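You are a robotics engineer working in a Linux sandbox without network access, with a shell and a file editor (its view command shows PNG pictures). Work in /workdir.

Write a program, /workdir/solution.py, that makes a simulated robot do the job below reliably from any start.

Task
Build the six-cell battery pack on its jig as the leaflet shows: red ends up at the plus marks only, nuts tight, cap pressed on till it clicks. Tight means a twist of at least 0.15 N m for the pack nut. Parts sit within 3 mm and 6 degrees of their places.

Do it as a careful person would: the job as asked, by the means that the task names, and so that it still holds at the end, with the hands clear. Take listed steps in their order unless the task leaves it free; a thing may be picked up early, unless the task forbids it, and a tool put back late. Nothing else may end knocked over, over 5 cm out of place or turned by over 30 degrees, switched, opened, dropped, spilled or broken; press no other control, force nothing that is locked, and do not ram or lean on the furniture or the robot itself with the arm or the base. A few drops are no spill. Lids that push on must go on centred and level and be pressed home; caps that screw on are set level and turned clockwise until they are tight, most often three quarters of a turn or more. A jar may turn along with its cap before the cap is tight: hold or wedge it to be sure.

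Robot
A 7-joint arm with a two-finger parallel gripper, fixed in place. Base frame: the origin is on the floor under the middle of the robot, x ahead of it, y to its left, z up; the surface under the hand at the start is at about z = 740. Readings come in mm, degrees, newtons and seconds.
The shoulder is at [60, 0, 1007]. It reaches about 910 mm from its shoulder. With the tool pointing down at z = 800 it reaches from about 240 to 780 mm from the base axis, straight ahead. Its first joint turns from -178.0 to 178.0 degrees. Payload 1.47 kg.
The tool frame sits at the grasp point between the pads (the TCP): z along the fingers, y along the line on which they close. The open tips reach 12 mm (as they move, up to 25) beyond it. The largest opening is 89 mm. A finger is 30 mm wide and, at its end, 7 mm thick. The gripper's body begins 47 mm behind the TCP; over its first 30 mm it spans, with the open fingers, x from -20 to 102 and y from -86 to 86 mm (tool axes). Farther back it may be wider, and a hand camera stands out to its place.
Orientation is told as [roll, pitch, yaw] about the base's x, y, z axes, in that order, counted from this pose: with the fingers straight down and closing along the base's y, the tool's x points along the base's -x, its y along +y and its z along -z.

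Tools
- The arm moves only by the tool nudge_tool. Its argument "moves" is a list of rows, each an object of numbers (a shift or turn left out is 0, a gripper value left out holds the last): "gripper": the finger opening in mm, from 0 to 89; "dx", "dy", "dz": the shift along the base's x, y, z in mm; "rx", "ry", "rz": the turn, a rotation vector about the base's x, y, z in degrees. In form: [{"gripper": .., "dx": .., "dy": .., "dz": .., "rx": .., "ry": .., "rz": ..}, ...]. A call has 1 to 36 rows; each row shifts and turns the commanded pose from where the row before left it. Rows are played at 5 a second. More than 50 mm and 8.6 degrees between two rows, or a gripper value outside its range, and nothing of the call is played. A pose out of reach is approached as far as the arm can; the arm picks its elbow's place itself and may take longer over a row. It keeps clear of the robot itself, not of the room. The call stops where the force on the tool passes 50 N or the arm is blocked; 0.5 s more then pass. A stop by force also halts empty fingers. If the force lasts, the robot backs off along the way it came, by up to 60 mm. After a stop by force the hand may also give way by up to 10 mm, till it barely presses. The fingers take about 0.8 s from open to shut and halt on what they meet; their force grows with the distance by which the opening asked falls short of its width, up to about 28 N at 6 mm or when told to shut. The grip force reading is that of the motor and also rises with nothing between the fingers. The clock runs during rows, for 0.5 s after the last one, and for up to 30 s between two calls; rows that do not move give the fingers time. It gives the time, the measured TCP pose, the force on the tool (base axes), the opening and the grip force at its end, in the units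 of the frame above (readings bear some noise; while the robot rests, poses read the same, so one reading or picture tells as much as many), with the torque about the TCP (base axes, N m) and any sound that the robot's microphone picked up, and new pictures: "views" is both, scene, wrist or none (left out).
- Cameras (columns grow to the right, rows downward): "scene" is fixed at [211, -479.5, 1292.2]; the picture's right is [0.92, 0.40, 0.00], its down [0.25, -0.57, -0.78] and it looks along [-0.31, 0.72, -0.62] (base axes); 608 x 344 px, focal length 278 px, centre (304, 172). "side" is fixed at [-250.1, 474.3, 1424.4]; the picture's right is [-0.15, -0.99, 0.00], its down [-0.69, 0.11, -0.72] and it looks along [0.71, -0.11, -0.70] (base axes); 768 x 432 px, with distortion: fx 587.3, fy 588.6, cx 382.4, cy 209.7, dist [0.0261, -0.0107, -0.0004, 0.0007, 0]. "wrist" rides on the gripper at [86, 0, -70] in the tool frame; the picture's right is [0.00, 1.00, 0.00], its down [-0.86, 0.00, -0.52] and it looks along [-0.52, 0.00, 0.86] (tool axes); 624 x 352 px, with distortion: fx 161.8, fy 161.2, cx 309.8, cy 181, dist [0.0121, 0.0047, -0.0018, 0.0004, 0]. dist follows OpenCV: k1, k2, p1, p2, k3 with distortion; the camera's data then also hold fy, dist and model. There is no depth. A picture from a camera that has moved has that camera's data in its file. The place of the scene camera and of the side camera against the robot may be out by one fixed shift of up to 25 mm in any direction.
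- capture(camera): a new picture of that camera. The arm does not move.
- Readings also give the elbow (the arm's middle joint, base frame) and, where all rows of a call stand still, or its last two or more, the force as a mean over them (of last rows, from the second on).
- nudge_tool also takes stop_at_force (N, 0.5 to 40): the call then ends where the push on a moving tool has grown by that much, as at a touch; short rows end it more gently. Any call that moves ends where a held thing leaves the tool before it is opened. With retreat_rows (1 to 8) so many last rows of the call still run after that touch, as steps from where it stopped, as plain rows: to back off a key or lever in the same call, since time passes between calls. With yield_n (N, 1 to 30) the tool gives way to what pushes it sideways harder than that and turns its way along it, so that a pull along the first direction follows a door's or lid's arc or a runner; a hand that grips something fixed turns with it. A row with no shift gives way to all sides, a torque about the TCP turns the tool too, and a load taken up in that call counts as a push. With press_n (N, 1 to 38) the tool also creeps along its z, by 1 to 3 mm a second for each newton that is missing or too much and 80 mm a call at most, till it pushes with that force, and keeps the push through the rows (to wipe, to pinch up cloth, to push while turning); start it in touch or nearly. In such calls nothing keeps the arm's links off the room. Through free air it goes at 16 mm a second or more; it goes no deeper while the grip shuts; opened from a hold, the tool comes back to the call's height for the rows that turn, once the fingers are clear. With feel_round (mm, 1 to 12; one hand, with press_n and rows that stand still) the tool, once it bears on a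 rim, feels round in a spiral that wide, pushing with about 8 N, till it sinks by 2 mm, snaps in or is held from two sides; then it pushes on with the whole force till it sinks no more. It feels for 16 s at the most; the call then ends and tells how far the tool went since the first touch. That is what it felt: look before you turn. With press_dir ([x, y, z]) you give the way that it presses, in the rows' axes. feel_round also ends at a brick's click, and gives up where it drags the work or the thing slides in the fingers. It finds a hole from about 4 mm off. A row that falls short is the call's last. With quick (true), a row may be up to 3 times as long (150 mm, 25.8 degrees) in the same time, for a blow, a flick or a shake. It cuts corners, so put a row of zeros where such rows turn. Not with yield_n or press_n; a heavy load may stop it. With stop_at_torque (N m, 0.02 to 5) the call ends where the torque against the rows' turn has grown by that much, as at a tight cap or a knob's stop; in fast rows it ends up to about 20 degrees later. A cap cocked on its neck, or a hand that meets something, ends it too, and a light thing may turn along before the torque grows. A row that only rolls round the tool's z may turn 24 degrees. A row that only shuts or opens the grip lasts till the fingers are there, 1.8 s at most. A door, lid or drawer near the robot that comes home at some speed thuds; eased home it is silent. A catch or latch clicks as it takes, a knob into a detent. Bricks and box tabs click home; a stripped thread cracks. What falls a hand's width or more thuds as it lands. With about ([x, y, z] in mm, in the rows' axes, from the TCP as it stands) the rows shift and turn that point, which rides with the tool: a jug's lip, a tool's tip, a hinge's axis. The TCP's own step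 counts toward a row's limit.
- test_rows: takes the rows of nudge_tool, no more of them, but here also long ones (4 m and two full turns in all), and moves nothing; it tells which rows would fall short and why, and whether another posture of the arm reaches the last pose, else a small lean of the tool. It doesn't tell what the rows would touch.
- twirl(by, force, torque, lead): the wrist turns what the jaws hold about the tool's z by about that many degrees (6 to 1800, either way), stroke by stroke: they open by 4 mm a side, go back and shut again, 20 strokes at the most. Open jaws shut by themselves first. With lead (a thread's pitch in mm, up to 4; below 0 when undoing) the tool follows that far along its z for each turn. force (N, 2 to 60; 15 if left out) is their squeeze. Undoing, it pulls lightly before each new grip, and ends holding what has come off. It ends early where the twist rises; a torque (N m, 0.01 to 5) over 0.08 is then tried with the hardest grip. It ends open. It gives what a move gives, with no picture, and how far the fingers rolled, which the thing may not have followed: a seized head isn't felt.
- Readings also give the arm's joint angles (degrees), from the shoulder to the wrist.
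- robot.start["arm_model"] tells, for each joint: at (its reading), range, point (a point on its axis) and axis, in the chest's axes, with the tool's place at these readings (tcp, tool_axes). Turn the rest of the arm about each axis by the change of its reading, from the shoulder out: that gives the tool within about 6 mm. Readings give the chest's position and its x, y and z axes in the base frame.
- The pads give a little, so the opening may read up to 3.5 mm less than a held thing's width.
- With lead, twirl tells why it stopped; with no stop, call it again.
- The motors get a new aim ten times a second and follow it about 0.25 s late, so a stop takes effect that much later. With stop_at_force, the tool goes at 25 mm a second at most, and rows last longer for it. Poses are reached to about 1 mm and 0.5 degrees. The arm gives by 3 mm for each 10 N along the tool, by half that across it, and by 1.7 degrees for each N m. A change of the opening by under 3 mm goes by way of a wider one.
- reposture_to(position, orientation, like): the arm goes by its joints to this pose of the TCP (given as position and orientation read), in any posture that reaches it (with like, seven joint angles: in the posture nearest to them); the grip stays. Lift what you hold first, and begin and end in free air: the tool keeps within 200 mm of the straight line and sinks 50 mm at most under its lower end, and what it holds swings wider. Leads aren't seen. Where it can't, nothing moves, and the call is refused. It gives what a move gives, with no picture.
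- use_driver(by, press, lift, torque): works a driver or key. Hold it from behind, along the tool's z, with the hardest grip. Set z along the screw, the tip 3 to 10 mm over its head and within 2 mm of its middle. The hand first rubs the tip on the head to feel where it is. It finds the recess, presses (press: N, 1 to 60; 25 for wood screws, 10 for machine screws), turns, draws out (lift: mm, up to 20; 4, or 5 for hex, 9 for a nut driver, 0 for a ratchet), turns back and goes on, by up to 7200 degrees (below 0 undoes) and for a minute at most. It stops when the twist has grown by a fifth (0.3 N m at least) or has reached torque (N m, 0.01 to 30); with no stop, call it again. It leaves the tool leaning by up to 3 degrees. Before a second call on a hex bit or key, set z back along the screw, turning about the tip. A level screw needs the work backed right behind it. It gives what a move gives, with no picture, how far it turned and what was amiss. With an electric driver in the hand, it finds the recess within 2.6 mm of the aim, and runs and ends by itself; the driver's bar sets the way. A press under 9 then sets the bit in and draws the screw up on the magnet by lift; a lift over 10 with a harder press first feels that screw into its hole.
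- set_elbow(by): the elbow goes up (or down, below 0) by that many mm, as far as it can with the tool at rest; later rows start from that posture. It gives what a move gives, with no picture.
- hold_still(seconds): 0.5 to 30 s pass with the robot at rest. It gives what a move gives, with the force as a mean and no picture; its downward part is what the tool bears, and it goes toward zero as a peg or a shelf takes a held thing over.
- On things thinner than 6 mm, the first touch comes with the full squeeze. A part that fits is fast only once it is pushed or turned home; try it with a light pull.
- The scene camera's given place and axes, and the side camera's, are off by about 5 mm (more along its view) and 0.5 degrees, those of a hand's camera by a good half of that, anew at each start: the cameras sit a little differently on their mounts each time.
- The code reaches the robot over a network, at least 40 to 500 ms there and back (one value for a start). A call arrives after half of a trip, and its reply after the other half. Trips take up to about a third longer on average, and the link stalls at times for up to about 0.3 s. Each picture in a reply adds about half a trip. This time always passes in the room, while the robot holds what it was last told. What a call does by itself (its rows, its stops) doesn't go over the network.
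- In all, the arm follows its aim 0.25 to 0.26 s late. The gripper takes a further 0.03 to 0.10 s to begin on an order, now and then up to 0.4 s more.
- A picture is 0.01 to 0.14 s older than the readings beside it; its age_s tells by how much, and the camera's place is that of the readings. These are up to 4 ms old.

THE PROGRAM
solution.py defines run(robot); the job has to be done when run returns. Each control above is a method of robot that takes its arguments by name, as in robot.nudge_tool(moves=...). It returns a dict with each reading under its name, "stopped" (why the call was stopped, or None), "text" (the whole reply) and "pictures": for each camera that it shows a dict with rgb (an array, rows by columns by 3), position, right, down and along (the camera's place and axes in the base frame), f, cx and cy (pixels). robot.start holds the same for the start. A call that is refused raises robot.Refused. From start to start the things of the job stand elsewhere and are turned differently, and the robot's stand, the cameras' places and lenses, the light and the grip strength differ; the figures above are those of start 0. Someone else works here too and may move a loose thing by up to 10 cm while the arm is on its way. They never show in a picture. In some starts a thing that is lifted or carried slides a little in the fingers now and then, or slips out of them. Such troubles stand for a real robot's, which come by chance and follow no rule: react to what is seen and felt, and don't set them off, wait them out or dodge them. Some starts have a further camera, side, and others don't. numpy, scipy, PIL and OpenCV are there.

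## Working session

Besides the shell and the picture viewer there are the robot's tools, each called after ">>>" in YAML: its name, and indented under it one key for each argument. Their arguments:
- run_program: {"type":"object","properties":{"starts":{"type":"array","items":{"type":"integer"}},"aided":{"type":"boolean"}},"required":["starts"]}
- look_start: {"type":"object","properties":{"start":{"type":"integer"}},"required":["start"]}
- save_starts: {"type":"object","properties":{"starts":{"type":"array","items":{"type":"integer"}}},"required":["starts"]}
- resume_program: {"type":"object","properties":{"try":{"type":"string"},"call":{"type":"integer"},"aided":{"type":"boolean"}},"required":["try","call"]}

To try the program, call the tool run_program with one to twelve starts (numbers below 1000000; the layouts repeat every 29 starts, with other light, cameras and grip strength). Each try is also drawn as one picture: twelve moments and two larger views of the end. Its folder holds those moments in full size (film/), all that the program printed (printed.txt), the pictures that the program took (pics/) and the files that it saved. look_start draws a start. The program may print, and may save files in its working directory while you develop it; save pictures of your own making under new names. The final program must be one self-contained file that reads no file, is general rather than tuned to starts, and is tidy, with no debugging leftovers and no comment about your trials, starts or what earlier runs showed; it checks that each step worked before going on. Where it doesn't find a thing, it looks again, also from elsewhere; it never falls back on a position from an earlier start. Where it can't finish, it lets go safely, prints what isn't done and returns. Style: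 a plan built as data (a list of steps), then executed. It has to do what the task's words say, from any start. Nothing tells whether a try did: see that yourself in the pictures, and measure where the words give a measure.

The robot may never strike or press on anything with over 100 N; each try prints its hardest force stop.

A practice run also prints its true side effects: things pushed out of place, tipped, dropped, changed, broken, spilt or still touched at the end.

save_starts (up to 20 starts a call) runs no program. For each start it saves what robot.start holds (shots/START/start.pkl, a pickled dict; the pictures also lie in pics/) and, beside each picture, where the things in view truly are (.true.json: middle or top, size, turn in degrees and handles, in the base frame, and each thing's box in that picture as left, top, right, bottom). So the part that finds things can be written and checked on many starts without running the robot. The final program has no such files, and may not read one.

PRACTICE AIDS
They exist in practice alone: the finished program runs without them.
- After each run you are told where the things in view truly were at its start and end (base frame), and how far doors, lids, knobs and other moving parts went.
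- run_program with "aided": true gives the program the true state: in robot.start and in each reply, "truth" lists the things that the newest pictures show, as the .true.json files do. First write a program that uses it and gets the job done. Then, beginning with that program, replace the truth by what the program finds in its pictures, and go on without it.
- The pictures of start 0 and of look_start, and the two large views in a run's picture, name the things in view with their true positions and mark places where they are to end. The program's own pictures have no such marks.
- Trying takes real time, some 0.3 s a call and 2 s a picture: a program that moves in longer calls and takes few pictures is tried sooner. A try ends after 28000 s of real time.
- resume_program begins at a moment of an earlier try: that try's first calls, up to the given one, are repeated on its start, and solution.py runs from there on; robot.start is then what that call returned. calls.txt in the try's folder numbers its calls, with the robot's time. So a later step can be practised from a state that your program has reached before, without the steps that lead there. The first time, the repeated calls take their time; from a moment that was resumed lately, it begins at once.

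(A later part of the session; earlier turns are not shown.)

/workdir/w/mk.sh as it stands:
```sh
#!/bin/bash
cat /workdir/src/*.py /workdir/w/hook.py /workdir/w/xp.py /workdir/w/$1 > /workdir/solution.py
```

```bash
cd /workdir/w; ./mk.sh b1.py; cd ..; python3 -c "import solution" && echo ok; cat src/c_photo.py src/c_search.py
```

```text
ok


# ---------------------------------------------------------------- pictures

BENCH_RGB = np.array([107.0, 128.0, 142.0])


class Lens:
    """What is learnt about the hand camera: how it sits on its mount, and its colour cast."""

    def __init__(self):
        self.mount = np.eye(4)
        self.cast = None


class Photo:
    """One picture of the hand camera, with the hand's pose and opening at that time."""

    def __init__(self, picture, tool, opening, lens):
        self.rgb, self.tool, self.opening, self.lens = picture["rgb"], tool, opening, lens
        u, _, vt = np.linalg.svd(np.array([picture["right"], picture["down"], picture["along"]], float).T)
        self.given = pose(picture["position"], u @ vt)
        self.focal = np.array([picture["f"], picture.get("fy", picture["f"])], float)
        self.centre = np.array([picture["cx"], picture["cy"]], float)
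        self.dist = np.array(picture.get("dist", np.zeros(5)), float)
        self.height, self.width = self.rgb.shape[:2]
        self.hand = self.hand_mask()
        self.balanced = self.balance()
        self.labels = self.classify()
        self.holes = self.dots()
        self.light = cv2.GaussianBlur(((self.balanced + 12) / 140) ** 2.2, (0, 0), 0.6)

    @property
    def frame(self):
        return self.given @ self.lens.mount

    @property
    def eye(self):
        return self.frame[:3, 3]

    def project(self, points):
        """Pixels of points, and their depths."""
        frame = self.frame
        q = (np.asarray(points, float) - frame[:3, 3]) @ frame[:3, :3]
        depth = q[..., 2]
        x, y = (np.clip(q[..., i] / np.maximum(depth, 1e-3), -3, 3) for i in (0, 1))
        k1, k2, p1, p2, k3 = self.dist
        r = x * x + y * y
        radial = 1 + r * (k1 + r * (k2 + r * k3))
        flat = np.stack([x * radial + 2 * p1 * x * y + p2 * (r + 2 * x * x),
                         y * radial + p1 * (r + 2 * y * y) + 2 * p2 * x * y], -1)
        return flat * self.focal + self.centre, depth

    def rays(self, pixels):
        K = np.array([[self.focal[0], 0, self.centre[0]], [0, self.focal[1], self.centre[1]], [0, 0, 1]])
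        flat = cv2.undistortPoints(np.array(pixels, float).reshape(-1, 1, 2), K, self.dist).reshape(-1, 2)
        return unit(np.c_[flat, np.ones(len(flat))] @ self.frame[:3, :3].T)

    def ground(self, pixels, z):
        """Where the pixels' rays reach the height z."""
        rays, eye = self.rays(pixels), self.eye
        return eye + rays * ((z - eye[2]) / np.minimum(rays[:, 2], -1e-3))[:, None]

    def hand_mask(self):
        mask = np.zeros((self.height, self.width), np.uint8)
        for corners in (finger_solids(self.opening) + PALM).corners().reshape(-1, 8, 3):
            pixels, depth = self.project(apply(self.tool, corners))
            if (depth > 5).sum() > 2:
                cv2.fillConvexPoly(mask, cv2.convexHull(pixels[depth > 5].round().astype(np.int32)), 1)
        return cv2.dilate(mask, np.ones((5, 5), np.uint8)) > 0

    def balance(self):
        """The picture with the bench brought to one fixed colour and brightness."""
        rgb = self.rgb.astype(np.float32)
        if self.lens.cast is None:
            palm = np.median(rgb[-12:-2, int(0.4 * self.width):int(0.55 * self.width)].reshape(-1, 3), 0)
            cast = palm / palm[1] / (1.03, 1.0, 0.93)
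        else:
            cast = self.lens.cast
        sample = rgb[::3, ::3][~self.hand[::3, ::3]]
        bench = BENCH_RGB * cast
        for width in (0.09, 0.05, 0.04):
            ratio = (sample + 1) / bench
            like = (np.abs(np.log(ratio[:, ::2] / ratio[:, 1:2])).max(1) < width) & (ratio[:, 1] > 0.35)
            if like.sum() > 400:
                bench = np.median(sample[like], 0)
        self.cast = bench / BENCH_RGB / (bench[1] / BENCH_RGB[1])
        return rgb * (BENCH_RGB / bench).astype(np.float32)

    def classify(self):
        """One of COLOURS for each pixel."""
        soft = cv2.GaussianBlur(self.balanced, (0, 0), 0.5)
        hue, sat, val = cv2.split(cv2.cvtColor(soft, cv2.COLOR_RGB2HSV))
        chroma = sat * val
        tests = (("red", ((hue > 340) | (hue < 13)) & (sat > 0.40) & (chroma > 16)),
                 ("orange", (hue >= 13) & (hue < 37) & (sat > 0.52) & (chroma > 35)),
                 ("yellow", (hue >= 37) & (hue < 62) & (sat > 0.42) & (chroma > 40)),
                 ("green", (hue > 95) & (hue < 172) & (sat > 0.28) & (chroma > 18)),
                 ("blue", (hue > 200) & (hue < 245) & (sat > 0.43) & (chroma > 32)),
                 ("black", val < 62),
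                 ("card", (hue > 30) & (hue < 80) & (sat > 0.11)),
                 ("bench", (hue > 185) & (hue < 228) & (sat > 0.14)),
                 ("metal", sat < 0.2))
        return np.select([t for _, t in tests], [COLOURS.index(c) for c, _ in tests], COLOURS.index("any")).astype(np.uint8)

    def dots(self):
        """How much each pixel is like a small dark hole in something lighter."""
        grey = cv2.GaussianBlur(self.balanced.mean(2), (0, 0), 0.7)
        best = np.zeros_like(grey)
        for radius in (2.5, 4.0, 6.0):
            around = [cv2.warpAffine(grey, np.array([[1, 0, radius * np.cos(a)], [0, 1, radius * np.sin(a)]]), grey.shape[::-1],
                                     borderMode=cv2.BORDER_REPLICATE) for a in np.arange(12) * np.pi / 6]
            best = np.maximum(best, 1 - (grey + 10) / (np.min(around, 0) + 10))
        return np.clip(cv2.dilate(best, np.ones((3, 3), np.uint8)) / 0.2, 0, 1)

    def mask(self, colour):
        return (self.labels == COLOURS.index(colour)) & ~self.hand

    def index(self, pixels):
        whole = np.round(pixels).astype(int)
        return np.clip(whole[..., 1], 0, self.height - 1), np.clip(whole[..., 0], 0, self.width - 1)

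    def shows(self, points, blockers=None, margin=3):
        """Pixels of the points, and which of them are in plain view."""
        pixels, depth = self.project(points)
        seen = (depth > 15) & (pixels > margin).all(-1) & (pixels < (self.width - 1 - margin, self.height - 1 - margin)).all(-1)
        seen &= ~self.hand[self.index(pixels)]
        if blockers is not None and seen.any():
            seen[seen] = ~blockers.hide(self.eye, points[seen])
        return pixels, seen


def sample(image, pixels):
    pixels = pixels.astype(np.float32)
    return cv2.remap(image, pixels[..., 0], pixels[..., 1], cv2.INTER_LINEAR, borderMode=cv2.BORDER_REPLICATE)


# ---------------------------------------------------------------- fitting shapes to pictures

class Thing:
    """A part and where it is believed to be."""

    def __init__(self, shape, T):
        self.shape, self.T = shape, T
        self.score = self.likeness = 0.0
        self.placed = self.doubtful = False

    @property
    def solids(self):
        return self.shape.solids.at(self.T)

    @property
    def middle(self):
        return apply(self.T, self.shape.middle)

    @property
    def merit(self):
        return self.score * max(self.likeness, 0) ** 0.5


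def solids_of(things):
    return sum((thing.solids for thing in things), Solids())


class Prior:
    """A belief about a pose: spreads (mm, degrees) along the axes of a frame."""

    def __init__(self, T, shift, turn, axes=None):
        self.T = T
        self.axes = np.eye(3) if axes is None else axes
        self.weights = 1 / np.r_[np.broadcast_to(shift, 3), np.radians(np.broadcast_to(turn, 3))]

    def rows(self, T):
        J = self.weights[:, None] * np.kron(np.eye(2), self.axes.T)
        return J, J @ np.r_[self.T[:3, 3] - T[:3, 3], cv2.Rodrigues(self.T[:3, :3] @ T[:3, :3].T)[0].ravel()]


def match_edges(photo, shape, T, reach, blockers):
    """Looks across each visible edge for its picture. Gives points, offsets (px), pulls, weights and polarities."""
    rows = shape.outline(apply(inverse(T), photo.eye))
    points = apply(T, rows[:, :3])
    pixels, seen = photo.shows(points, shape.solids.at(T) + blockers)
    if seen.sum() < 4:
        return None
    rows, points, pixels = rows[seen], points[seen], pixels[seen]
    along = photo.project(points + 0.5 * rows[:, 3:6] @ T[:3, :3].T)[0] - pixels
    inward = photo.project(points + 0.5 * rows[:, 6:9] @ T[:3, :3].T)[0] - pixels
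    across = unit(along[:, ::-1] * (1, -1))
    across *= np.where((across * inward).sum(1) < 0, -1, 1)[:, None]
    steps = np.arange(-reach - 1.5, reach + 1.6, 0.5)
    line = pixels[:, None] + steps[None, :, None] * across[:, None]
    profile = sample(photo.light, line)
    mean = cv2.blur(profile, (7, 1))[:, 1:-1]
    rise = profile[:, 2:] - profile[:, :-2]
    change = rise * 32 * mean ** -0.77
    grey = change.mean(2)
    strength = np.sqrt(grey ** 2 + 2.0 * ((change - grey[..., None]) ** 2).sum(2))
    peak = np.zeros_like(strength, bool)
    peak[:, 2:-2] = (strength[:, 2:-2] >= strength[:, 1:-3]) & (strength[:, 2:-2] > strength[:, 3:-1])
    wanted = rows[:, 12:13]
    inside = photo.labels[photo.index(line[:, 1:-1] + 2.0 * across[:, None])]
    outside = photo.labels[photo.index(line[:, 1:-1] - 2.0 * across[:, None])]
    agrees = np.where(wanted == COLOURS.index("any"), 1.0, 0.5 + 0.5 * (inside == wanted) - 0.2 * (outside == wanted))
    merit = np.sqrt(strength) * peak * agrees * np.exp(-0.5 * (steps[1:-1] / (0.9 * reach)) ** 2)
    best = np.clip(merit.argmax(1), 2, strength.shape[1] - 3)
    n = np.arange(len(best))
    at = strength[n, best]
    slope = (rise * (change[n, best] / mean[n, best] ** 0.77)[:, None]).sum(2)
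    top = best
    for _ in range(2):
        top = np.clip(top + np.argmax([slope[n, top + k] for k in (-1, 0, 1)], 0) - 1, 1, slope.shape[1] - 2)
    before, crest, after = (slope[n, top + k] for k in (-1, 0, 1))
    offset = steps[1:-1][top] + 0.25 * np.clip((before - after) / np.minimum(before - 2 * crest + after, -1e-6), -1, 1)
    found = (merit[n, best] > 0) & ~photo.hand[photo.index(pixels + offset[:, None] * across)]
    frame = photo.frame
    q = (points - frame[:3, 3]) @ frame[:3, :3]
    scaled = across * photo.focal
    pull = np.c_[scaled, -(scaled * q[:, :2]).sum(1) / q[:, 2]] / q[:, 2:] @ frame[:3, :3].T
    density = np.minimum(1.0, 0.5 * np.linalg.norm(along, axis=1) * 2 * shape.step)
    expected = rows[:, 13] * density
    weight = expected * found * np.clip((at - 1.5) / 5.0, 0, 1)
    return points, offset, pull, weight, grey[n, best] / (at + 1e-6), expected


def fit(things, photos, priors, reaches=(4, 3, 2, 2), blockers=None, lens=None):
    """Moves the things until their edges lie on those in the photos; with a lens, finds its mount as well.

    Gives the spread of each unknown.
    """
    size = 6 * len(things) + 7
    blockers = blockers or [Solids()] * len(things)
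    for reach in reaches:
        blocks = []
        for (i, thing), photo in itertools.product(enumerate(things), photos):
            found = match_edges(photo, thing.shape, thing.T, reach, blockers[i])
            if found is not None:
                points, offset, pull, weight, polarity, _ = found
                J = np.zeros((len(points), size))
                J[:, 6 * i:6 * i + 6] = np.c_[pull, np.cross(points - thing.T[:3, 3], pull)]
                if lens is not None:
                    axes = photo.frame[:3, :3]
                    J[:, -7:-1] = -np.c_[pull @ axes, np.cross(points - photo.eye, pull) @ axes]
                J[:, -1] = polarity
                blocks.append((J, offset, weight))
        H, g = np.zeros((size, size)), np.zeros(size)
        beliefs = [(6 * i, prior, thing.T) for i, (prior, thing) in enumerate(zip(priors, things))]
        beliefs.append((size - 7, Prior(np.eye(4), 4.0, 0.4), np.eye(4) if lens is None else lens.mount))
        for start, prior, T in beliefs:
            J, r = prior.rows(T)
            H[start:start + 6, start:start + 6] += J.T @ J
            g[start:start + 6] += J.T @ r
        H[-1, -1] = 1 / 0.15 ** 2
        step, information = np.zeros(size), H
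        if blocks:
            J, offset, weight = (np.concatenate(part) for part in zip(*blocks))
            for scale in (0.6 * reach, 0.35 * reach, 0.22 * reach):
                w = weight / (1 + ((offset - J @ step) / scale) ** 2) ** 1.5 / 0.7 ** 2
                information = H + J.T @ (J * w[:, None])
                step = np.linalg.solve(information, g + J.T @ (w * offset))
        for i, thing in enumerate(things):
            thing.T = twisted(thing.T, step[6 * i:6 * i + 6])
        if lens is not None:
            lens.mount = twisted(lens.mount, step[-7:-1])
    return np.sqrt(np.diag(np.linalg.inv(information)))


def evidence(thing, photos, blockers=Solids()):
    """The share of a thing's visible edges and of its colours that the photos bear out, and how much is visible."""
    edges, colours = np.zeros(2), np.zeros(2)
    shape, T = thing.shape, thing.T
    for photo in photos:
        found = match_edges(photo, shape, T, 2.5, blockers)
        if found is not None:
            _, offset, _, weight, _, expected = found
            edges += (weight * np.exp(-0.5 * (offset / 0.7) ** 2)).sum(), expected.sum()
        points = apply(T, shape.spots[:, :3])
        pixels, seen = photo.shows(points, thing.solids + blockers)
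        seen &= (unit(photo.eye - points) * (shape.spots[:, 3:6] @ T[:3, :3].T)).sum(1) > 0.25
        colours += (photo.labels[photo.index(pixels)] == shape.spots[:, 6])[seen].sum(), seen.sum()
    return edges[0] / (edges[1] + 2), (colours[0] + 0.25) / (colours[1] + 0.5), edges[1]


# ---------------------------------------------------------------- finding parts

class Hull:
    """For a grid of points from a floor up, the share of the photos in which each shows in each colour."""

    def __init__(self, photos, centre, reach, step, top=84, floor=0.0):
        self.low = np.array([centre[0] - reach, centre[1] - reach, TABLE + floor])
        self.step = step
        axes = [np.arange(0, span + 1, step) for span in (2 * reach, 2 * reach, top)]
        self.size = np.array([len(axis) for axis in axes])
        points = (np.stack(np.meshgrid(*axes, indexing="ij"), -1).reshape(-1, 3) + self.low).astype(np.float32)
        votes, views = np.zeros((len(COLOURS), len(points)), np.float32), np.zeros(len(points), np.float32)
        for photo in photos:
            pixels, seen = photo.shows(points)
            seen = np.flatnonzero(seen)
            at = photo.index(pixels[seen])
            weight = (200 / np.maximum(np.linalg.norm(points[seen] - photo.eye, axis=1), 150)) ** 2
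            votes[photo.labels[at], seen] += weight
            votes[-1, seen] += weight * photo.holes[at]
            views[seen] += weight
        self.share = dict(zip(COLOURS, (votes / (views + 0.03)).reshape(-1, *self.size)))

    def mark_strays(self, known):
        """Notes where something small stands on the bench that is none of the known solids."""
        points = np.indices((*self.size[:2], 1)).reshape(3, -1).T * self.step + self.low + 8 * Z
        taken = ((1 - self.read("bench", points)) * (known.clearance(points) > 3)).reshape(self.size[:2])
        radius = np.hypot(*np.mgrid[-8:9, -8:9]) * self.step
        core, rim = radius < 8, (radius > 17) & (radius < 25)
        strays = ndimage.correlate(taken, core / core.sum() - 1.5 * rim / rim.sum(), mode="nearest")
        self.share["stray"] = np.repeat(np.maximum(strays, 0)[..., None], self.size[2], 2)

    def read(self, colour, points):
        at = ((points - self.low) / self.step).reshape(-1, 3).T
        return ndimage.map_coordinates(self.share[colour], at, order=1, mode="nearest").reshape(points.shape[:-1])

    def sweep(self, shape, stances):
        """For each of the stances, the shape's likeness at each place on the grid."""
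        margin = int(shape.radius / self.step) + 6
        padded = {colour: np.pad(self.share[colour], ((margin,) * 2, (margin,) * 2, (0, 0)), "edge").transpose(2, 0, 1).copy()
                  for colour, _, _ in shape.probes}
        for T in stances:
            score = np.zeros(self.size[:2], np.float32)
            for colour, weight, points in shape.probes:
                total = np.zeros_like(score)
                for x, y, z in (apply(T, points) / self.step).round().astype(int) + (margin, margin, 0):
                    total += padded[colour][min(max(z, 0), self.size[2] - 1), x:x + self.size[0], y:y + self.size[1]]
                score += weight / len(points) * total
            yield score

    def likeness(self, shape, places, turns):
        """How well the shape's colours are borne out in each of these poses."""
        score = np.zeros(len(places))
        for colour, weight, points in shape.probes:
            score += weight * self.read(colour, places[:, None] + points @ turns.transpose(0, 2, 1)).mean(1)
        foot = places[:, 2] + (turns[:, 2] @ shape.corners.T).min(1) - self.low[2]
        return score - 0.03 * np.maximum(-foot - 1.5, 0) - 0.01 * np.maximum(foot - 22, 0)

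    def climb(self, shape, T, random):
        """The likeliest pose near T, and its score."""
        place, turn = apply(T, shape.middle), T[:3, :3]
        for spread in (4, 3, 3, 2, 2, 1.5, 1, 1):
            steps = random.normal(0, spread, (80, 3)) * np.where(shape.extent > 100, 1.5, 0.7)
            twists = (random.normal(0, spread, (80, 3)) * shape.freedom) @ turn.T * (Z if shape.small else 1)
            turns = Rotation.from_rotvec(twists).as_matrix() @ turn
            best = np.argsort(-self.likeness(shape, place + steps @ turn.T - turns @ shape.middle, turns))[:8]
            place, turn = place + turn @ steps[best].mean(0), cv2.Rodrigues(twists[best].mean(0))[0] @ turn
        T = pose(place - turn @ shape.middle, turn)
        return self.likeness(shape, T[None, :3, 3], T[None, :3, :3])[0], T

    def guesses(self, shape, count):
        """The likeliest poses of a shape, so many for each way to lie, with their likenesses."""
        xs, ys = np.indices(self.size[:2])
        random = np.random.default_rng(0)
        for family in shape.stances:
            scores = np.array(list(self.sweep(shape, family)))
            best, stance = scores.max(0), scores.argmax(0)
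            for _ in range(count):
                x, y = np.unravel_index(best.argmax(), best.shape)
                if best[x, y] > 0.2:
                    yield self.climb(shape, shifted(family[stance[x, y]], self.low + self.step * np.array([x, y, 0])), random)
                best[np.hypot(xs - x, ys - y) * self.step < 10 + 0.2 * shape.radius] = 0


def resting_axis(shape, T):
    """The pose with a round part's y turned upward, and the axis of the part that comes nearest to pointing up."""
    if shape.round and 1 < tilt_of(T) < 179:
        T = T @ level((0, 0, 0), heading(T[2, :2]) - 90)
    return T, shape.ups[np.argmax(shape.ups @ T[2, :3])]


def lean_of(thing):
    """How far a thing is from lying flat on one of its faces."""
    T, up = resting_axis(thing.shape, thing.T)
    return angle(T[:3, :3] @ up, Z)


def sunk(thing):
    """How far a thing reaches below the bench top."""
    return TABLE - apply(thing.T, thing.shape.corners)[:, 2].min()


def turned(shape, T, R):
    """The pose T, turned by R about the part's middle."""
    return pose(apply(T, shape.middle) - R @ T[:3, :3] @ shape.middle, R @ T[:3, :3])


def on_bench(thing):
    """Lays a thing flat on the bench, and gives the belief that it stays so."""
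    thing.T = level(np.r_[thing.T[:2, 3], TABLE], heading(thing.T[:3, 0]))
    return Prior(thing.T, (6, 6, 0.02), (0.01, 0.01, 5))


def score_of(thing, photos, blockers):
    """How well the photos bear a thing out (0 to 1), and how much of it they show."""
    edges, colours, amount = evidence(thing, photos, blockers)
    return edges * (colours + thing.shape.gloss * (1 - colours)), amount


def refine(thing, photos, blockers, reaches=(4, 3, 2, 2)):
    """Fits a thing to the nearest photos that show it, flat if it is nearly so, and scores it."""
    shape, middle = thing.shape, thing.middle
    photos = [photo for photo in photos if not shape.small or photo.shows(middle[None])[1][0]]
    photos = sorted(photos, key=lambda photo: np.linalg.norm(photo.eye - middle))[:6 if shape.small else 9]
    if shape.grips:
        fit([thing], photos, [Prior(thing.T, 4, 8)], reaches, [blockers])
        thing.T, up = resting_axis(shape, thing.T)
        if lean_of(thing) < shape.slack:
            thing.T = turned(shape, thing.T, swing(thing.T[:3, :3] @ up, Z))
            fit([thing], photos, [Prior(thing.T, 3, (0.02, 0.02, 5))], (2, 2), [blockers])
    else:
        fit([thing], photos, [on_bench(thing)], reaches, [blockers])
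    thing.score, amount = score_of(thing, photos, blockers)
    return amount * (thing.score - 0.3)


def polish(thing, merit, photos, blockers):
    """Fits a thing anew from poses round its own, and a small one from all its stances too; gives the best."""
    shape, idle = thing.shape, 0
    for attempt in range(5):
        starts = [shifted(thing.T, step * axis) for axis, step in grid(thing.T[:3, :3].T, (-6, 6))]
        if shape.small and attempt % 2:
            floor = np.r_[thing.middle[:2], TABLE + max(-sunk(thing) - 4, 0)]
            starts = [shifted(T, floor) for family in shape.stances for T in family if apply(T, shape.corners)[:, 2].min() < 1]
        rivals = [Thing(shape, T) for T in starts]
        merits = [refine(rival, photos, blockers) if sunk(rival) < 8 else -np.inf for rival in rivals]
        idle += 1
        if max(merits) > merit + 0.05 * abs(merit):
            thing, merit, idle = rivals[np.argmax(merits)], max(merits), 0
        if idle > shape.small or thing.score > 0.65:
            break
    return thing


def detect(shape, count, hull, photos, known, hints=(), wanted=1):
    """Things of a shape that fit the photos and don't take up the room of known ones, best first.

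    count is the number of guesses for each way to lie. A hint, or a long part, may lie among the placed parts.
    """
    blockers = solids_of(known)
    core = (shape.skin + shape.middle) / 2

    def shared(thing, others):
        return (solids_of(others).clearance(apply(thing.T, core)) < 1.5).mean()

    def twice(thing, others):
        return any(np.linalg.norm((other.middle - thing.middle)[:2]) < 0.9 * shape.extent[:2].min()
                   for other in others if other.shape is shape)

    if shape.small:
        hull.mark_strays(blockers)
    tries = []
    for i, T in enumerate([*hints, *(T for _, T in hull.guesses(shape, count))]):
        thing = Thing(shape, T)
        rivals = [other for other in known if not (other.placed and (i < len(hints) or shape.long))]
        if shared(thing, rivals) < 0.6:
            tries.append((refine(thing, photos, blockers), thing, rivals))
    found = []
    for merit, thing, rivals in sorted(tries, key=lambda entry: -entry[0]):
        if twice(thing, known + found) or np.linalg.norm(thing.middle[:2]) < BASE_RADIUS:
            continue
        if shape.grips and 0.2 < thing.score < 0.6 and len(found) < (len(hints) if shape.small else wanted + 2):
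            thing = polish(thing, merit, photos, blockers)
        if sunk(thing) < 4 and shared(thing, rivals + found) < 0.3 and not twice(thing, known + found):
            around = np.array(ring(shape.radius + 10, [TABLE + 2])) + thing.middle * (1, 1, 0)
            homely = np.maximum(hull.read("bench", around), blockers.clearance(around) < 5).mean()
            thing.likeness = hull.likeness(shape, thing.T[None, :3, 3], thing.T[None, :3, :3])[0] * min(0.2 + 1.3 * homely, 1)
            found.append(thing)
    return sorted(found, key=lambda thing: -thing.merit)


def face_patch(photos, T, points, normal, blockers):
    """Colours (photos by points by 3) of points on a part's face, from the photos that show them all."""
    points, normal, patches = apply(T, points), T[:3, :3] @ normal, []
    for photo in photos:
        pixels, seen = photo.shows(points, blockers)
        if seen.all() and unit(photo.eye - points.mean(0)) @ normal > 0.35:
            patches.append(sample(photo.balanced, pixels[None])[0])
    return np.array(patches).reshape(-1, len(points), 3)


def redness(holder, photos, side, blockers):
    """For each slot, how red the mark is on this side of the holder; nan where it isn't seen."""
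    values = []
    for x in SLOTS:
        colours = face_patch(photos, holder.T, grid(x + np.arange(-5, 6), [15.2 * side], range(11, 22)), side * Y, blockers)
        excess = np.percentile((colours[..., 0] - colours[..., 1]) / (colours[..., 0] + 40), 85, axis=1)
        values.append(excess.mean() if len(colours) else np.nan)
    return np.array(values)


def hollowness(cap, photos, end):
    """How much darker than its rim the inside of one of the cap's ends is; nan if it isn't seen."""
    xs = (-9.6, -9.0, 9.0, 9.6, -6, -4, 4, 6)
    colours = face_patch(photos, cap.T, grid(xs, (-2, 0, 2), [CAP_TOP * (end > 0)]), end * Z, None)
    if not len(colours):
        return np.nan
    rim, pit = np.log(colours[..., 0] + 5).reshape(len(colours), 2, -1).mean((0, 2))
    return rim - pit


def stereo(left, right, search=96):
    """Surface points from two photos taken side by side."""
    across = unit(right.eye - left.eye)
    if across @ left.frame[:3, 0] < 0:
        return stereo(right, left)
    ahead = unit(np.cross(across, left.frame[:3, 1]))
    focal = left.focal[0]
    columns, rows = np.meshgrid(np.arange(-search, left.width), np.arange(left.height))
    rays = np.dstack([(columns - left.centre[0]) / focal, (rows - left.centre[1]) / focal, np.ones(rows.shape)])
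    rays = rays @ [across, np.cross(ahead, across), ahead]
    images, usable = [], []
    for photo in (left, right):
        pixels, seen = photo.shows(photo.eye + 100 * rays)
        images.append(np.clip(sample(photo.balanced, pixels) * seen[..., None], 0, 255).astype(np.uint8))
        usable.append(ndimage.minimum_filter(seen, 9))
    matcher = cv2.StereoSGBM_create(0, search, 5, P1=300, P2=2400, disp12MaxDiff=1, uniquenessRatio=15,
                                    speckleWindowSize=150, speckleRange=2, mode=cv2.STEREO_SGBM_MODE_HH)
    shift = matcher.compute(*images) / 16
    texture = ndimage.uniform_filter(np.abs(ndimage.gaussian_filter(images[0].mean(2), 1, order=(0, 1))), 3)
    good = (shift > 8) & ((texture > 1.2) | (images[0].max(2) < 75)) & usable[0]
    good &= usable[1][rows, np.clip(columns + search - shift.round().astype(int), 0, rows.shape[1] - 1)]
    return left.eye + rays[good] * (focal * np.linalg.norm(right.eye - left.eye) / shift[good])[:, None]
```

>>> run_program:
  starts: [1,2,4,6,8,9,10,11]
  aided: true

```text
start 1: the program ran to its end; ended at 1190 s after 371 calls; force stops 0; side effects: none; picture: runs/026_start1/film.png
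truly, at the start (base frame, mm): cell holder middle [408.0, 582.0, 783.0], turned -50.0 degrees; battery cell middle [242.0, 462.0, 780.0], turned -45.0 degrees; battery cell middle [279.0, 426.0, 780.0], turned -45.0 degrees; battery cell middle [214.0, 414.0, 775.0], turned 79.0 degrees; battery cell middle [315.0, 462.0, 780.0], turned -45.0 degrees; battery cell middle [263.0, 588.0, 775.0], turned -39.0 degrees; battery cell middle [352.0, 499.0, 780.0], turned -45.0 degrees; cell spacer middle [352.0, 289.0, 760.0], turned -50.0 degrees; contact board middle [385.0, 335.0, 748.0], turned -52.0 degrees; pack nut middle [543.0, 287.0, 748.0], turned 80.0 degrees; pack nut middle [658.0, 385.0, 746.0], turned 113.0 degrees; connector cap middle [476.0, 136.0, 748.0], turned 138.0 degrees; red motor arm middle [599.0, 9.0, 770.0], turned -45.0 degrees; yellow motor arm middle [645.0, 55.0, 770.0], turned -45.0 degrees; nut board middle [560.0, 218.0, 747.0], turned -45.0 degrees; yellow propeller middle [699.0, 107.0, 750.0], turned -47.0 degrees
truly, at the end (base frame, mm): cell holder middle [449.0, 364.0, 791.0], turned -45.0 degrees; battery cell middle [492.0, 322.0, 787.0], turned -140.0 degrees; battery cell middle [407.0, 406.0, 787.0], turned 37.0 degrees; battery cell middle [441.0, 372.0, 787.0], turned -1.0 degrees; battery cell middle [424.0, 389.0, 787.0], turned -7.0 degrees; battery cell middle [475.0, 339.0, 787.0], turned -90.0 degrees; battery cell middle [458.0, 356.0, 787.0], turned -147.0 degrees; cell spacer middle [449.0, 364.0, 815.0], turned 135.0 degrees; contact board middle [450.0, 364.0, 830.0], turned -45.0 degrees; pack nut middle [391.0, 422.0, 831.0], turned 155.0 degrees; pack nut middle [507.0, 306.0, 831.0], turned -36.0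 degrees; connector cap middle [450.0, 364.0, 835.0], turned 135.0 degrees; pack parts board middle [328.0, 269.0, 747.0], turned -50.0 degrees; cell stand middle [297.0, 481.0, 750.0], turned -45.0 degrees; nut board middle [560.0, 218.0, 747.0], turned -45.0 degrees; battery pack leaflet middle [616.0, 647.0, 873.0], turned -47.0 degrees
The pack is built.

start 2: the program ran to its end; ended at 1050 s after 378 calls; force stops 0; side effects: none; picture: runs/026_start2/film.png
truly, at the start (base frame, mm): cell holder middle [468.0, 597.0, 783.0], turned 119.0 degrees; battery cell middle [277.0, 498.0, 780.0], turned -45.0 degrees; battery cell middle [281.0, 410.0, 775.0], turned 67.0 degrees; battery cell middle [246.0, 553.0, 775.0], turned -175.0 degrees; battery cell middle [351.0, 498.0, 780.0], turned -45.0 degrees; battery cell middle [213.0, 599.0, 775.0], turned 27.0 degrees; battery cell middle [387.0, 535.0, 780.0], turned -45.0 degrees; cell spacer middle [411.0, 326.0, 760.0], turned -45.0 degrees; contact board middle [391.0, 176.0, 748.0], turned -45.0 degrees; pack nut middle [566.0, 308.0, 748.0], turned 102.0 degrees; pack nut middle [624.0, 488.0, 746.0], turned 132.0 degrees; connector cap middle [523.0, 252.0, 748.0], turned -75.0 degrees; pack parts board middle [389.0, 304.0, 747.0], turned -45.0 degrees; cell stand middle [332.0, 516.0, 750.0], turned -45.0 degrees; nut board middle [595.0, 253.0, 747.0], turned -45.0 degrees
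truly, at the end (base frame, mm): cell holder middle [484.0, 400.0, 791.0], turned -45.0 degrees; battery cell middle [527.0, 357.0, 787.0], turned -113.0 degrees; battery cell middle [442.0, 442.0, 787.0], turned 134.0 degrees; battery cell middle [476.0, 408.0, 787.0], turned 94.0 degrees; battery cell middle [459.0, 425.0, 787.0], turned 1.0 degrees; battery cell middle [510.0, 374.0, 787.0], turned -66.0 degrees; battery cell middle [493.0, 391.0, 787.0], turned 148.0 degrees; cell spacer middle [484.0, 400.0, 815.0], turned -45.0 degrees; contact board middle [484.0, 400.0, 830.0], turned -45.0 degrees; pack nut middle [426.0, 458.0, 831.0], turned -158.0 degrees; pack nut middle [542.0, 342.0, 831.0], turned -2.0 degrees; connector cap middle [484.0, 400.0, 835.0], turned -45.0 degrees; pack parts board middle [389.0, 304.0, 747.0], turned -45.0 degrees; nut board middle [595.0, 253.0, 747.0], turned -45.0 degrees; cell stand middle [333.0, 516.0, 750.0], turned -45.0 degrees; battery pack leaflet middle [728.0, 616.0, 873.0], turned -44.0 degrees
The pack is built.

start 4: the program ran to its end; ended at 952 s after 359 calls; force stops 0; side effects: none; picture: runs/026_start4/film.png
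truly, at the start (base frame, mm): cell holder middle [457.0, 459.0, 783.0], turned -54.0 degrees; battery cell middle [147.0, 500.0, 780.0], turned -46.0 degrees; battery cell middle [130.0, 382.0, 775.0], turned 69.0 degrees; battery cell middle [55.0, 480.0, 775.0], turned 49.0 degrees; battery cell middle [220.0, 500.0, 780.0], turned -46.0 degrees; battery cell middle [160.0, 610.0, 775.0], turned -93.0 degrees; battery cell middle [257.0, 536.0, 780.0], turned -46.0 degrees; cell spacer middle [268.0, 289.0, 760.0], turned -48.0 degrees; contact board middle [221.0, 247.0, 763.0], turned -48.0 degrees; pack nut middle [511.0, 217.0, 746.0], turned -116.0 degrees; pack nut middle [466.0, 369.0, 746.0], turned 56.0 degrees; connector cap middle [480.0, 176.0, 748.0], turned -73.0 degrees; red motor arm middle [493.0, 44.0, 770.0], turned -45.0 degrees; yellow motor arm middle [539.0, 90.0, 770.0], turned -45.0 degrees; nut board middle [454.0, 253.0, 747.0], turned -45.0 degrees; yellow propeller middle [593.0, 143.0, 750.0], turned -47.0 degrees
truly, at the end (base frame, mm): cell holder middle [342.0, 400.0, 791.0], turned -45.0 degrees; battery cell middle [385.0, 357.0, 787.0], turned -42.0 degrees; battery cell middle [300.0, 442.0, 787.0], turned 125.0 degrees; battery cell middle [368.0, 374.0, 787.0], turned 68.0 degrees; battery cell middle [317.0, 425.0, 787.0], turned 34.0 degrees; battery cell middle [334.0, 408.0, 787.0], turned -111.0 degrees; battery cell middle [351.0, 391.0, 787.0], turned 14.0 degrees; cell spacer middle [342.0, 400.0, 815.0], turned -45.0 degrees; contact board middle [343.0, 400.0, 830.0], turned -45.0 degrees; pack nut middle [400.0, 342.0, 831.0], turned 95.0 degrees; pack nut middle [284.0, 457.0, 831.0], turned 70.0 degrees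; connector cap middle [343.0, 400.0, 835.0], turned -45.0 degrees; pack parts board middle [244.0, 268.0, 747.0], turned -48.0 degrees; cell stand middle [202.0, 518.0, 750.0], turned -46.0 degrees; nut board middle [454.0, 253.0, 747.0], turned -45.0 degrees; battery pack leaflet middle [472.0, 670.0, 873.0], turned -47.0 degrees
The pack is built.

start 6: the program ran to its end; ended at 1108 s after 396 calls; force stops 0; side effects: none; picture: runs/026_start6/film.png
truly, at the start (base frame, mm): 
truly, at the end (base frame, mm): cell holder middle [475.0, -160.0, 791.0], turned -90.0 degrees; battery cell middle [476.0, -220.0, 787.0], turned 169.0 degrees; battery cell middle [475.0, -100.0, 787.0], turned -124.0 degrees; battery cell middle [475.0, -148.0, 787.0], turned 166.0 degrees; battery cell middle [475.0, -172.0, 787.0], turned -144.0 degrees; battery cell middle [475.0, -196.0, 787.0], turned -112.0 degrees; battery cell middle [475.0, -124.0, 787.0], turned -178.0 degrees; cell spacer middle [475.0, -160.0, 815.0], turned -90.0 degrees; contact board middle [476.0, -160.0, 830.0], turned -90.0 degrees; pack nut middle [475.0, -242.0, 831.0], turned 110.0 degrees; pack nut middle [475.0, -78.0, 831.0], turned -40.0 degrees; connector cap middle [476.0, -160.0, 835.0], turned 90.0 degrees; pack parts board middle [336.0, -149.0, 747.0], turned -81.0 degrees; nut board middle [450.0, -342.0, 747.0], turned -90.0 degrees; battery pack leaflet middle [771.0, -204.0, 873.0], turned -96.0 degrees; cell stand middle [412.0, 71.0, 750.0], turned -87.0 degrees
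Looking round: the parts tray wasn't found.
The pack is built.

start 8: the program ran to its end; ended at 1195 s after 410 calls; force stops 0; side effects: none; picture: runs/026_start8/film.png
truly, at the start (base frame, mm): cell holder middle [498.0, 592.0, 783.0], turned 134.0 degrees; battery cell middle [132.0, 521.0, 780.0], turned -41.0 degrees; battery cell middle [171.0, 487.0, 780.0], turned -41.0 degrees; battery cell middle [163.0, 668.0, 775.0], turned -59.0 degrees; battery cell middle [205.0, 526.0, 780.0], turned -41.0 degrees; battery cell middle [368.0, 759.0, 775.0], turned -139.0 degrees; battery cell middle [239.0, 565.0, 780.0], turned -41.0 degrees; cell spacer middle [313.0, 381.0, 760.0], turned -44.0 degrees; contact board middle [241.0, 353.0, 760.0], turned 143.0 degrees; pack nut middle [403.0, 386.0, 746.0], turned -153.0 degrees; pack nut middle [555.0, 432.0, 746.0], turned 86.0 degrees; connector cap middle [485.0, 195.0, 748.0], turned 173.0 degrees; pack parts board middle [292.0, 359.0, 747.0], turned -44.0 degrees; nut board middle [525.0, 324.0, 747.0], turned -45.0 degrees; cell stand middle [186.0, 543.0, 750.0], turned -41.0 degrees; red motor arm middle [564.0, 115.0, 770.0], turned -45.0 degrees
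truly, at the end (base frame, mm): cell holder middle [414.0, 470.0, 791.0], turned -45.0 degrees; battery cell middle [456.0, 428.0, 787.0], turned 12.0 degrees; battery cell middle [371.0, 513.0, 787.0], turned 37.0 degrees; battery cell middle [439.0, 445.0, 787.0], turned -41.0 degrees; battery cell middle [423.0, 462.0, 787.0], turned 53.0 degrees; battery cell middle [406.0, 479.0, 787.0], turned -93.0 degrees; battery cell middle [389.0, 496.0, 787.0], turned 25.0 degrees; cell spacer middle [414.0, 470.0, 815.0], turned -45.0 degrees; contact board middle [414.0, 470.0, 830.0], turned -45.0 degrees; pack nut middle [356.0, 528.0, 831.0], turned 158.0 degrees; pack nut middle [472.0, 412.0, 831.0], turned -85.0 degrees; connector cap middle [414.0, 470.0, 835.0], turned -45.0 degrees; pack parts board middle [292.0, 359.0, 747.0], turned -44.0 degrees; nut board middle [525.0, 324.0, 747.0], turned -45.0 degrees; cell stand middle [186.0, 543.0, 750.0], turned -41.0 degrees; battery pack leaflet middle [691.0, 622.0, 873.0], turned -52.0 degrees
The pack is built.

start 9: the program ran to its end; ended at 1447 s after 581 calls; force stops 0; side effects: none; picture: runs/026_start9/film.png
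truly, at the start (base frame, mm): cell holder middle [544.0, -29.0, 783.0], turned 80.0 degrees; battery cell middle [369.0, 159.0, 780.0], turned -101.0 degrees; battery cell middle [359.0, 108.0, 780.0], turned -101.0 degrees; battery cell middle [438.0, 255.0, 775.0], turned 85.0 degrees; battery cell middle [410.0, 98.0, 780.0], turned -101.0 degrees; battery cell middle [659.0, 155.0, 775.0], turned 75.0 degrees; battery cell middle [461.0, 88.0, 780.0], turned -101.0 degrees; cell spacer middle [303.0, -78.0, 760.0], turned -86.0 degrees; contact board middle [238.0, 54.0, 759.0], turned 100.0 degrees; pack nut middle [423.0, -284.0, 746.0], turned 34.0 degrees; pack nut middle [429.0, -197.0, 746.0], turned 86.0 degrees; connector cap middle [279.0, -280.0, 748.0], turned 179.0 degrees; yellow motor arm middle [345.0, -418.0, 770.0], turned -90.0 degrees; red motor arm middle [280.0, -418.0, 770.0], turned -90.0 degrees; nut board middle [400.0, -242.0, 747.0], turned -90.0 degrees; yellow propeller middle [420.0, -418.0, 750.0], turned -92.0 degrees
truly, at the end (base frame, mm): cell holder middle [460.0, -60.0, 761.0], turned -90.0 degrees; battery cell middle [458.0, -120.0, 760.0], turned 65.0 degrees; battery cell middle [460.0, 0.0, 760.0], turned -115.0 degrees; battery cell middle [456.0, -96.0, 761.0], turned -148.0 degrees; battery cell middle [457.0, -72.0, 761.0], turned -74.0 degrees; battery cell middle [458.0, -48.0, 760.0], turned 102.0 degrees; battery cell middle [457.0, -24.0, 761.0], turned 64.0 degrees; cell spacer middle [516.0, -62.0, 750.0], turned -90.0 degrees; contact board middle [239.0, 53.0, 759.0], turned 100.0 degrees; pack nut middle [423.0, -284.0, 746.0], turned 34.0 degrees; pack nut middle [547.0, -201.0, 746.0], turned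 150.0 degrees; connector cap middle [279.0, -280.0, 748.0], turned 179.0 degrees; pack parts board middle [274.0, -81.0, 747.0], turned -86.0 degrees; nut board middle [400.0, -242.0, 747.0], turned -90.0 degrees; cell stand middle [416.0, 123.0, 750.0], turned -101.0 degrees; battery pack leaflet middle [734.0, -97.0, 873.0], turned -85.0 degrees
Trying to put the holder in the jig: a move ended early: stopped in row 7: the held thing left the tool; the commanded pose is now the measured one.
Trying to put the holder in the jig: the holder met something where it was to be set down.
Freeing the hand: the holder met something where it was to be set down.
Freeing the hand: a move ended early: stopped in row 5: the arm was blocked (hand on something outside); the commanded pose is now the measured one.
Trying to put in cell 2 with its red end up: a move ended early: stopped in row 7: the held thing left the tool; the commanded pose is now the measured one.
Trying to put in cell 3 with its red end up: a move ended early: the pose is out of reach.
Freeing the hand: the hand can't draw back: the pose is out of reach.
Freeing the hand: the hand can't draw back: the pose is out of reach.
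Trying to put on the spacer: the spacer doesn't sit in its place.
Trying to put on the spacer: the spacer doesn't sit in its place.
Trying to put on the spacer: the spacer can't be gripped where it lies.
Trying to put on the spacer: the spacer can't be gripped where it lies.
Trying to put on the spacer: a move ended early: the pose is out of reach.
Trying to put on the spacer: the spacer can't be gripped where it lies.
Trying to put on the spacer: the spacer can't be gripped where it lies.
Not done: put on the spacer; put on the contact board; put on the first nut; run the first nut down; put on the second nut; tighten the second nut; tighten the first nut; make sure that the second nut is still tight; press on the cap.

start 10: the program ran to its end; ended at 1046 s after 376 calls; force stops 0; side effects: none; picture: runs/026_start10/film.png
truly, at the start (base frame, mm): cell holder middle [531.0, -146.0, 783.0], turned -93.0 degrees; battery cell middle [420.0, 48.0, 780.0], turned -95.0 degrees; battery cell middle [232.0, 30.0, 775.0], turned 13.0 degrees; battery cell middle [348.0, 147.0, 775.0], turned 176.0 degrees; battery cell middle [468.0, -8.0, 780.0], turned -95.0 degrees; battery cell middle [406.0, 102.0, 775.0], turned 94.0 degrees; battery cell middle [519.0, -12.0, 780.0], turned -95.0 degrees; cell spacer middle [303.0, -157.0, 760.0], turned -98.0 degrees; contact board middle [210.0, -101.0, 752.0], turned 82.0 degrees; pack nut middle [373.0, -232.0, 746.0], turned 44.0 degrees; pack nut middle [483.0, -272.0, 746.0], turned 81.0 degrees; connector cap middle [362.0, -292.0, 748.0], turned -115.0 degrees; battery pack leaflet middle [713.0, -281.0, 873.0], turned -76.0 degrees; nut board middle [400.0, -342.0, 747.0], turned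 -90.0 degrees; pack parts board middle [273.0, -153.0, 747.0], turned -98.0 degrees; cell stand middle [470.0, 18.0, 750.0], turned -95.0 degrees
truly, at the end (base frame, mm): cell holder middle [425.0, -160.0, 791.0], turned -90.0 degrees; battery cell middle [425.0, -220.0, 787.0], turned 169.0 degrees; battery cell middle [425.0, -148.0, 787.0], turned -24.0 degrees; battery cell middle [425.0, -196.0, 787.0], turned 86.0 degrees; battery cell middle [425.0, -124.0, 787.0], turned 144.0 degrees; battery cell middle [425.0, -100.0, 787.0], turned -65.0 degrees; battery cell middle [425.0, -172.0, 787.0], turned -146.0 degrees; cell spacer middle [425.0, -160.0, 815.0], turned -90.0 degrees; contact board middle [425.0, -159.0, 831.0], turned -90.0 degrees; pack nut middle [425.0, -242.0, 832.0], turned -37.0 degrees; pack nut middle [425.0, -78.0, 832.0], turned -144.0 degrees; connector cap middle [425.0, -159.0, 836.0], turned -90.0 degrees; pack parts board middle [273.0, -153.0, 747.0], turned -98.0 degrees; cell stand middle [470.0, 18.0, 750.0], turned -95.0 degrees; nut board middle [400.0, -342.0, 747.0], turned -90.0 degrees; battery pack leaflet middle [714.0, -282.0, 873.0], turned -76.0 degrees
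The pack is built.

start 11: the program ran to its end; ended at 1610 s after 520 calls; force stops 0; side effects: none; picture: runs/026_start11/film.png
truly, at the start (base frame, mm): cell holder middle [569.0, 3.0, 783.0], turned 85.0 degrees; battery cell middle [379.0, 159.0, 780.0], turned -71.0 degrees; battery cell middle [323.0, 117.0, 775.0], turned 139.0 degrees; battery cell middle [428.0, 175.0, 780.0], turned -71.0 degrees; battery cell middle [445.0, 126.0, 780.0], turned -71.0 degrees; battery cell middle [477.0, 192.0, 780.0], turned -71.0 degrees; battery cell middle [494.0, 143.0, 780.0], turned -71.0 degrees; cell spacer middle [298.0, -85.0, 760.0], turned -87.0 degrees; contact board middle [230.0, -22.0, 762.0], turned 91.0 degrees; pack nut middle [496.0, -59.0, 746.0], turned 112.0 degrees; pack nut middle [426.0, -86.0, 754.0], turned -48.0 degrees; connector cap middle [360.0, -168.0, 748.0], turned -100.0 degrees; nut board middle [400.0, -242.0, 747.0], turned -90.0 degrees; yellow propeller middle [420.0, -418.0, 750.0], turned -92.0 degrees; red propeller middle [485.0, -418.0, 750.0], turned -84.0 degrees; yellow motor arm middle [345.0, -418.0, 770.0], turned -90.0 degrees
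truly, at the end (base frame, mm): cell holder middle [425.0, -59.0, 791.0], turned -90.0 degrees; battery cell middle [425.0, -119.0, 787.0], turned 15.0 degrees; battery cell middle [425.0, 1.0, 787.0], turned -147.0 degrees; battery cell middle [425.0, -47.0, 787.0], turned -85.0 degrees; battery cell middle [425.0, -23.0, 787.0], turned -95.0 degrees; battery cell middle [425.0, -95.0, 787.0], turned -161.0 degrees; battery cell middle [425.0, -71.0, 787.0], turned -169.0 degrees; cell spacer middle [425.0, -59.0, 815.0], turned -90.0 degrees; contact board middle [425.0, -59.0, 830.0], turned -90.0 degrees; pack nut middle [425.0, 23.0, 831.0], turned 140.0 degrees; pack nut middle [425.0, -141.0, 831.0], turned 148.0 degrees; connector cap middle [425.0, -59.0, 835.0], turned 90.0 degrees; pack parts board middle [267.0, -86.0, 747.0], turned -87.0 degrees; nut board middle [400.0, -242.0, 747.0], turned -90.0 degrees; cell stand middle [436.0, 151.0, 750.0], turned -71.0 degrees; battery pack leaflet middle [744.0, -125.0, 873.0], turned -84.0 degrees
Trying to put in cell 3 with its red end up: the fingers met something on the way to the cell.
Trying to put in cell 3 with its red end up: the fingers met something on the way to the cell.
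Trying to put in cell 3 with its red end up: the fingers met something on the way to the cell.
Trying to put in cell 3 with its red end up: the fingers met something on the way to the cell.
Trying to put in cell 3 with its red end up: the fingers met something on the way to the cell.
Trying to put in cell 3 with its red end up: the fingers met something on the way to the cell.
Trying to put on the contact board: the board doesn't sit in its place.
The pack is built.
```

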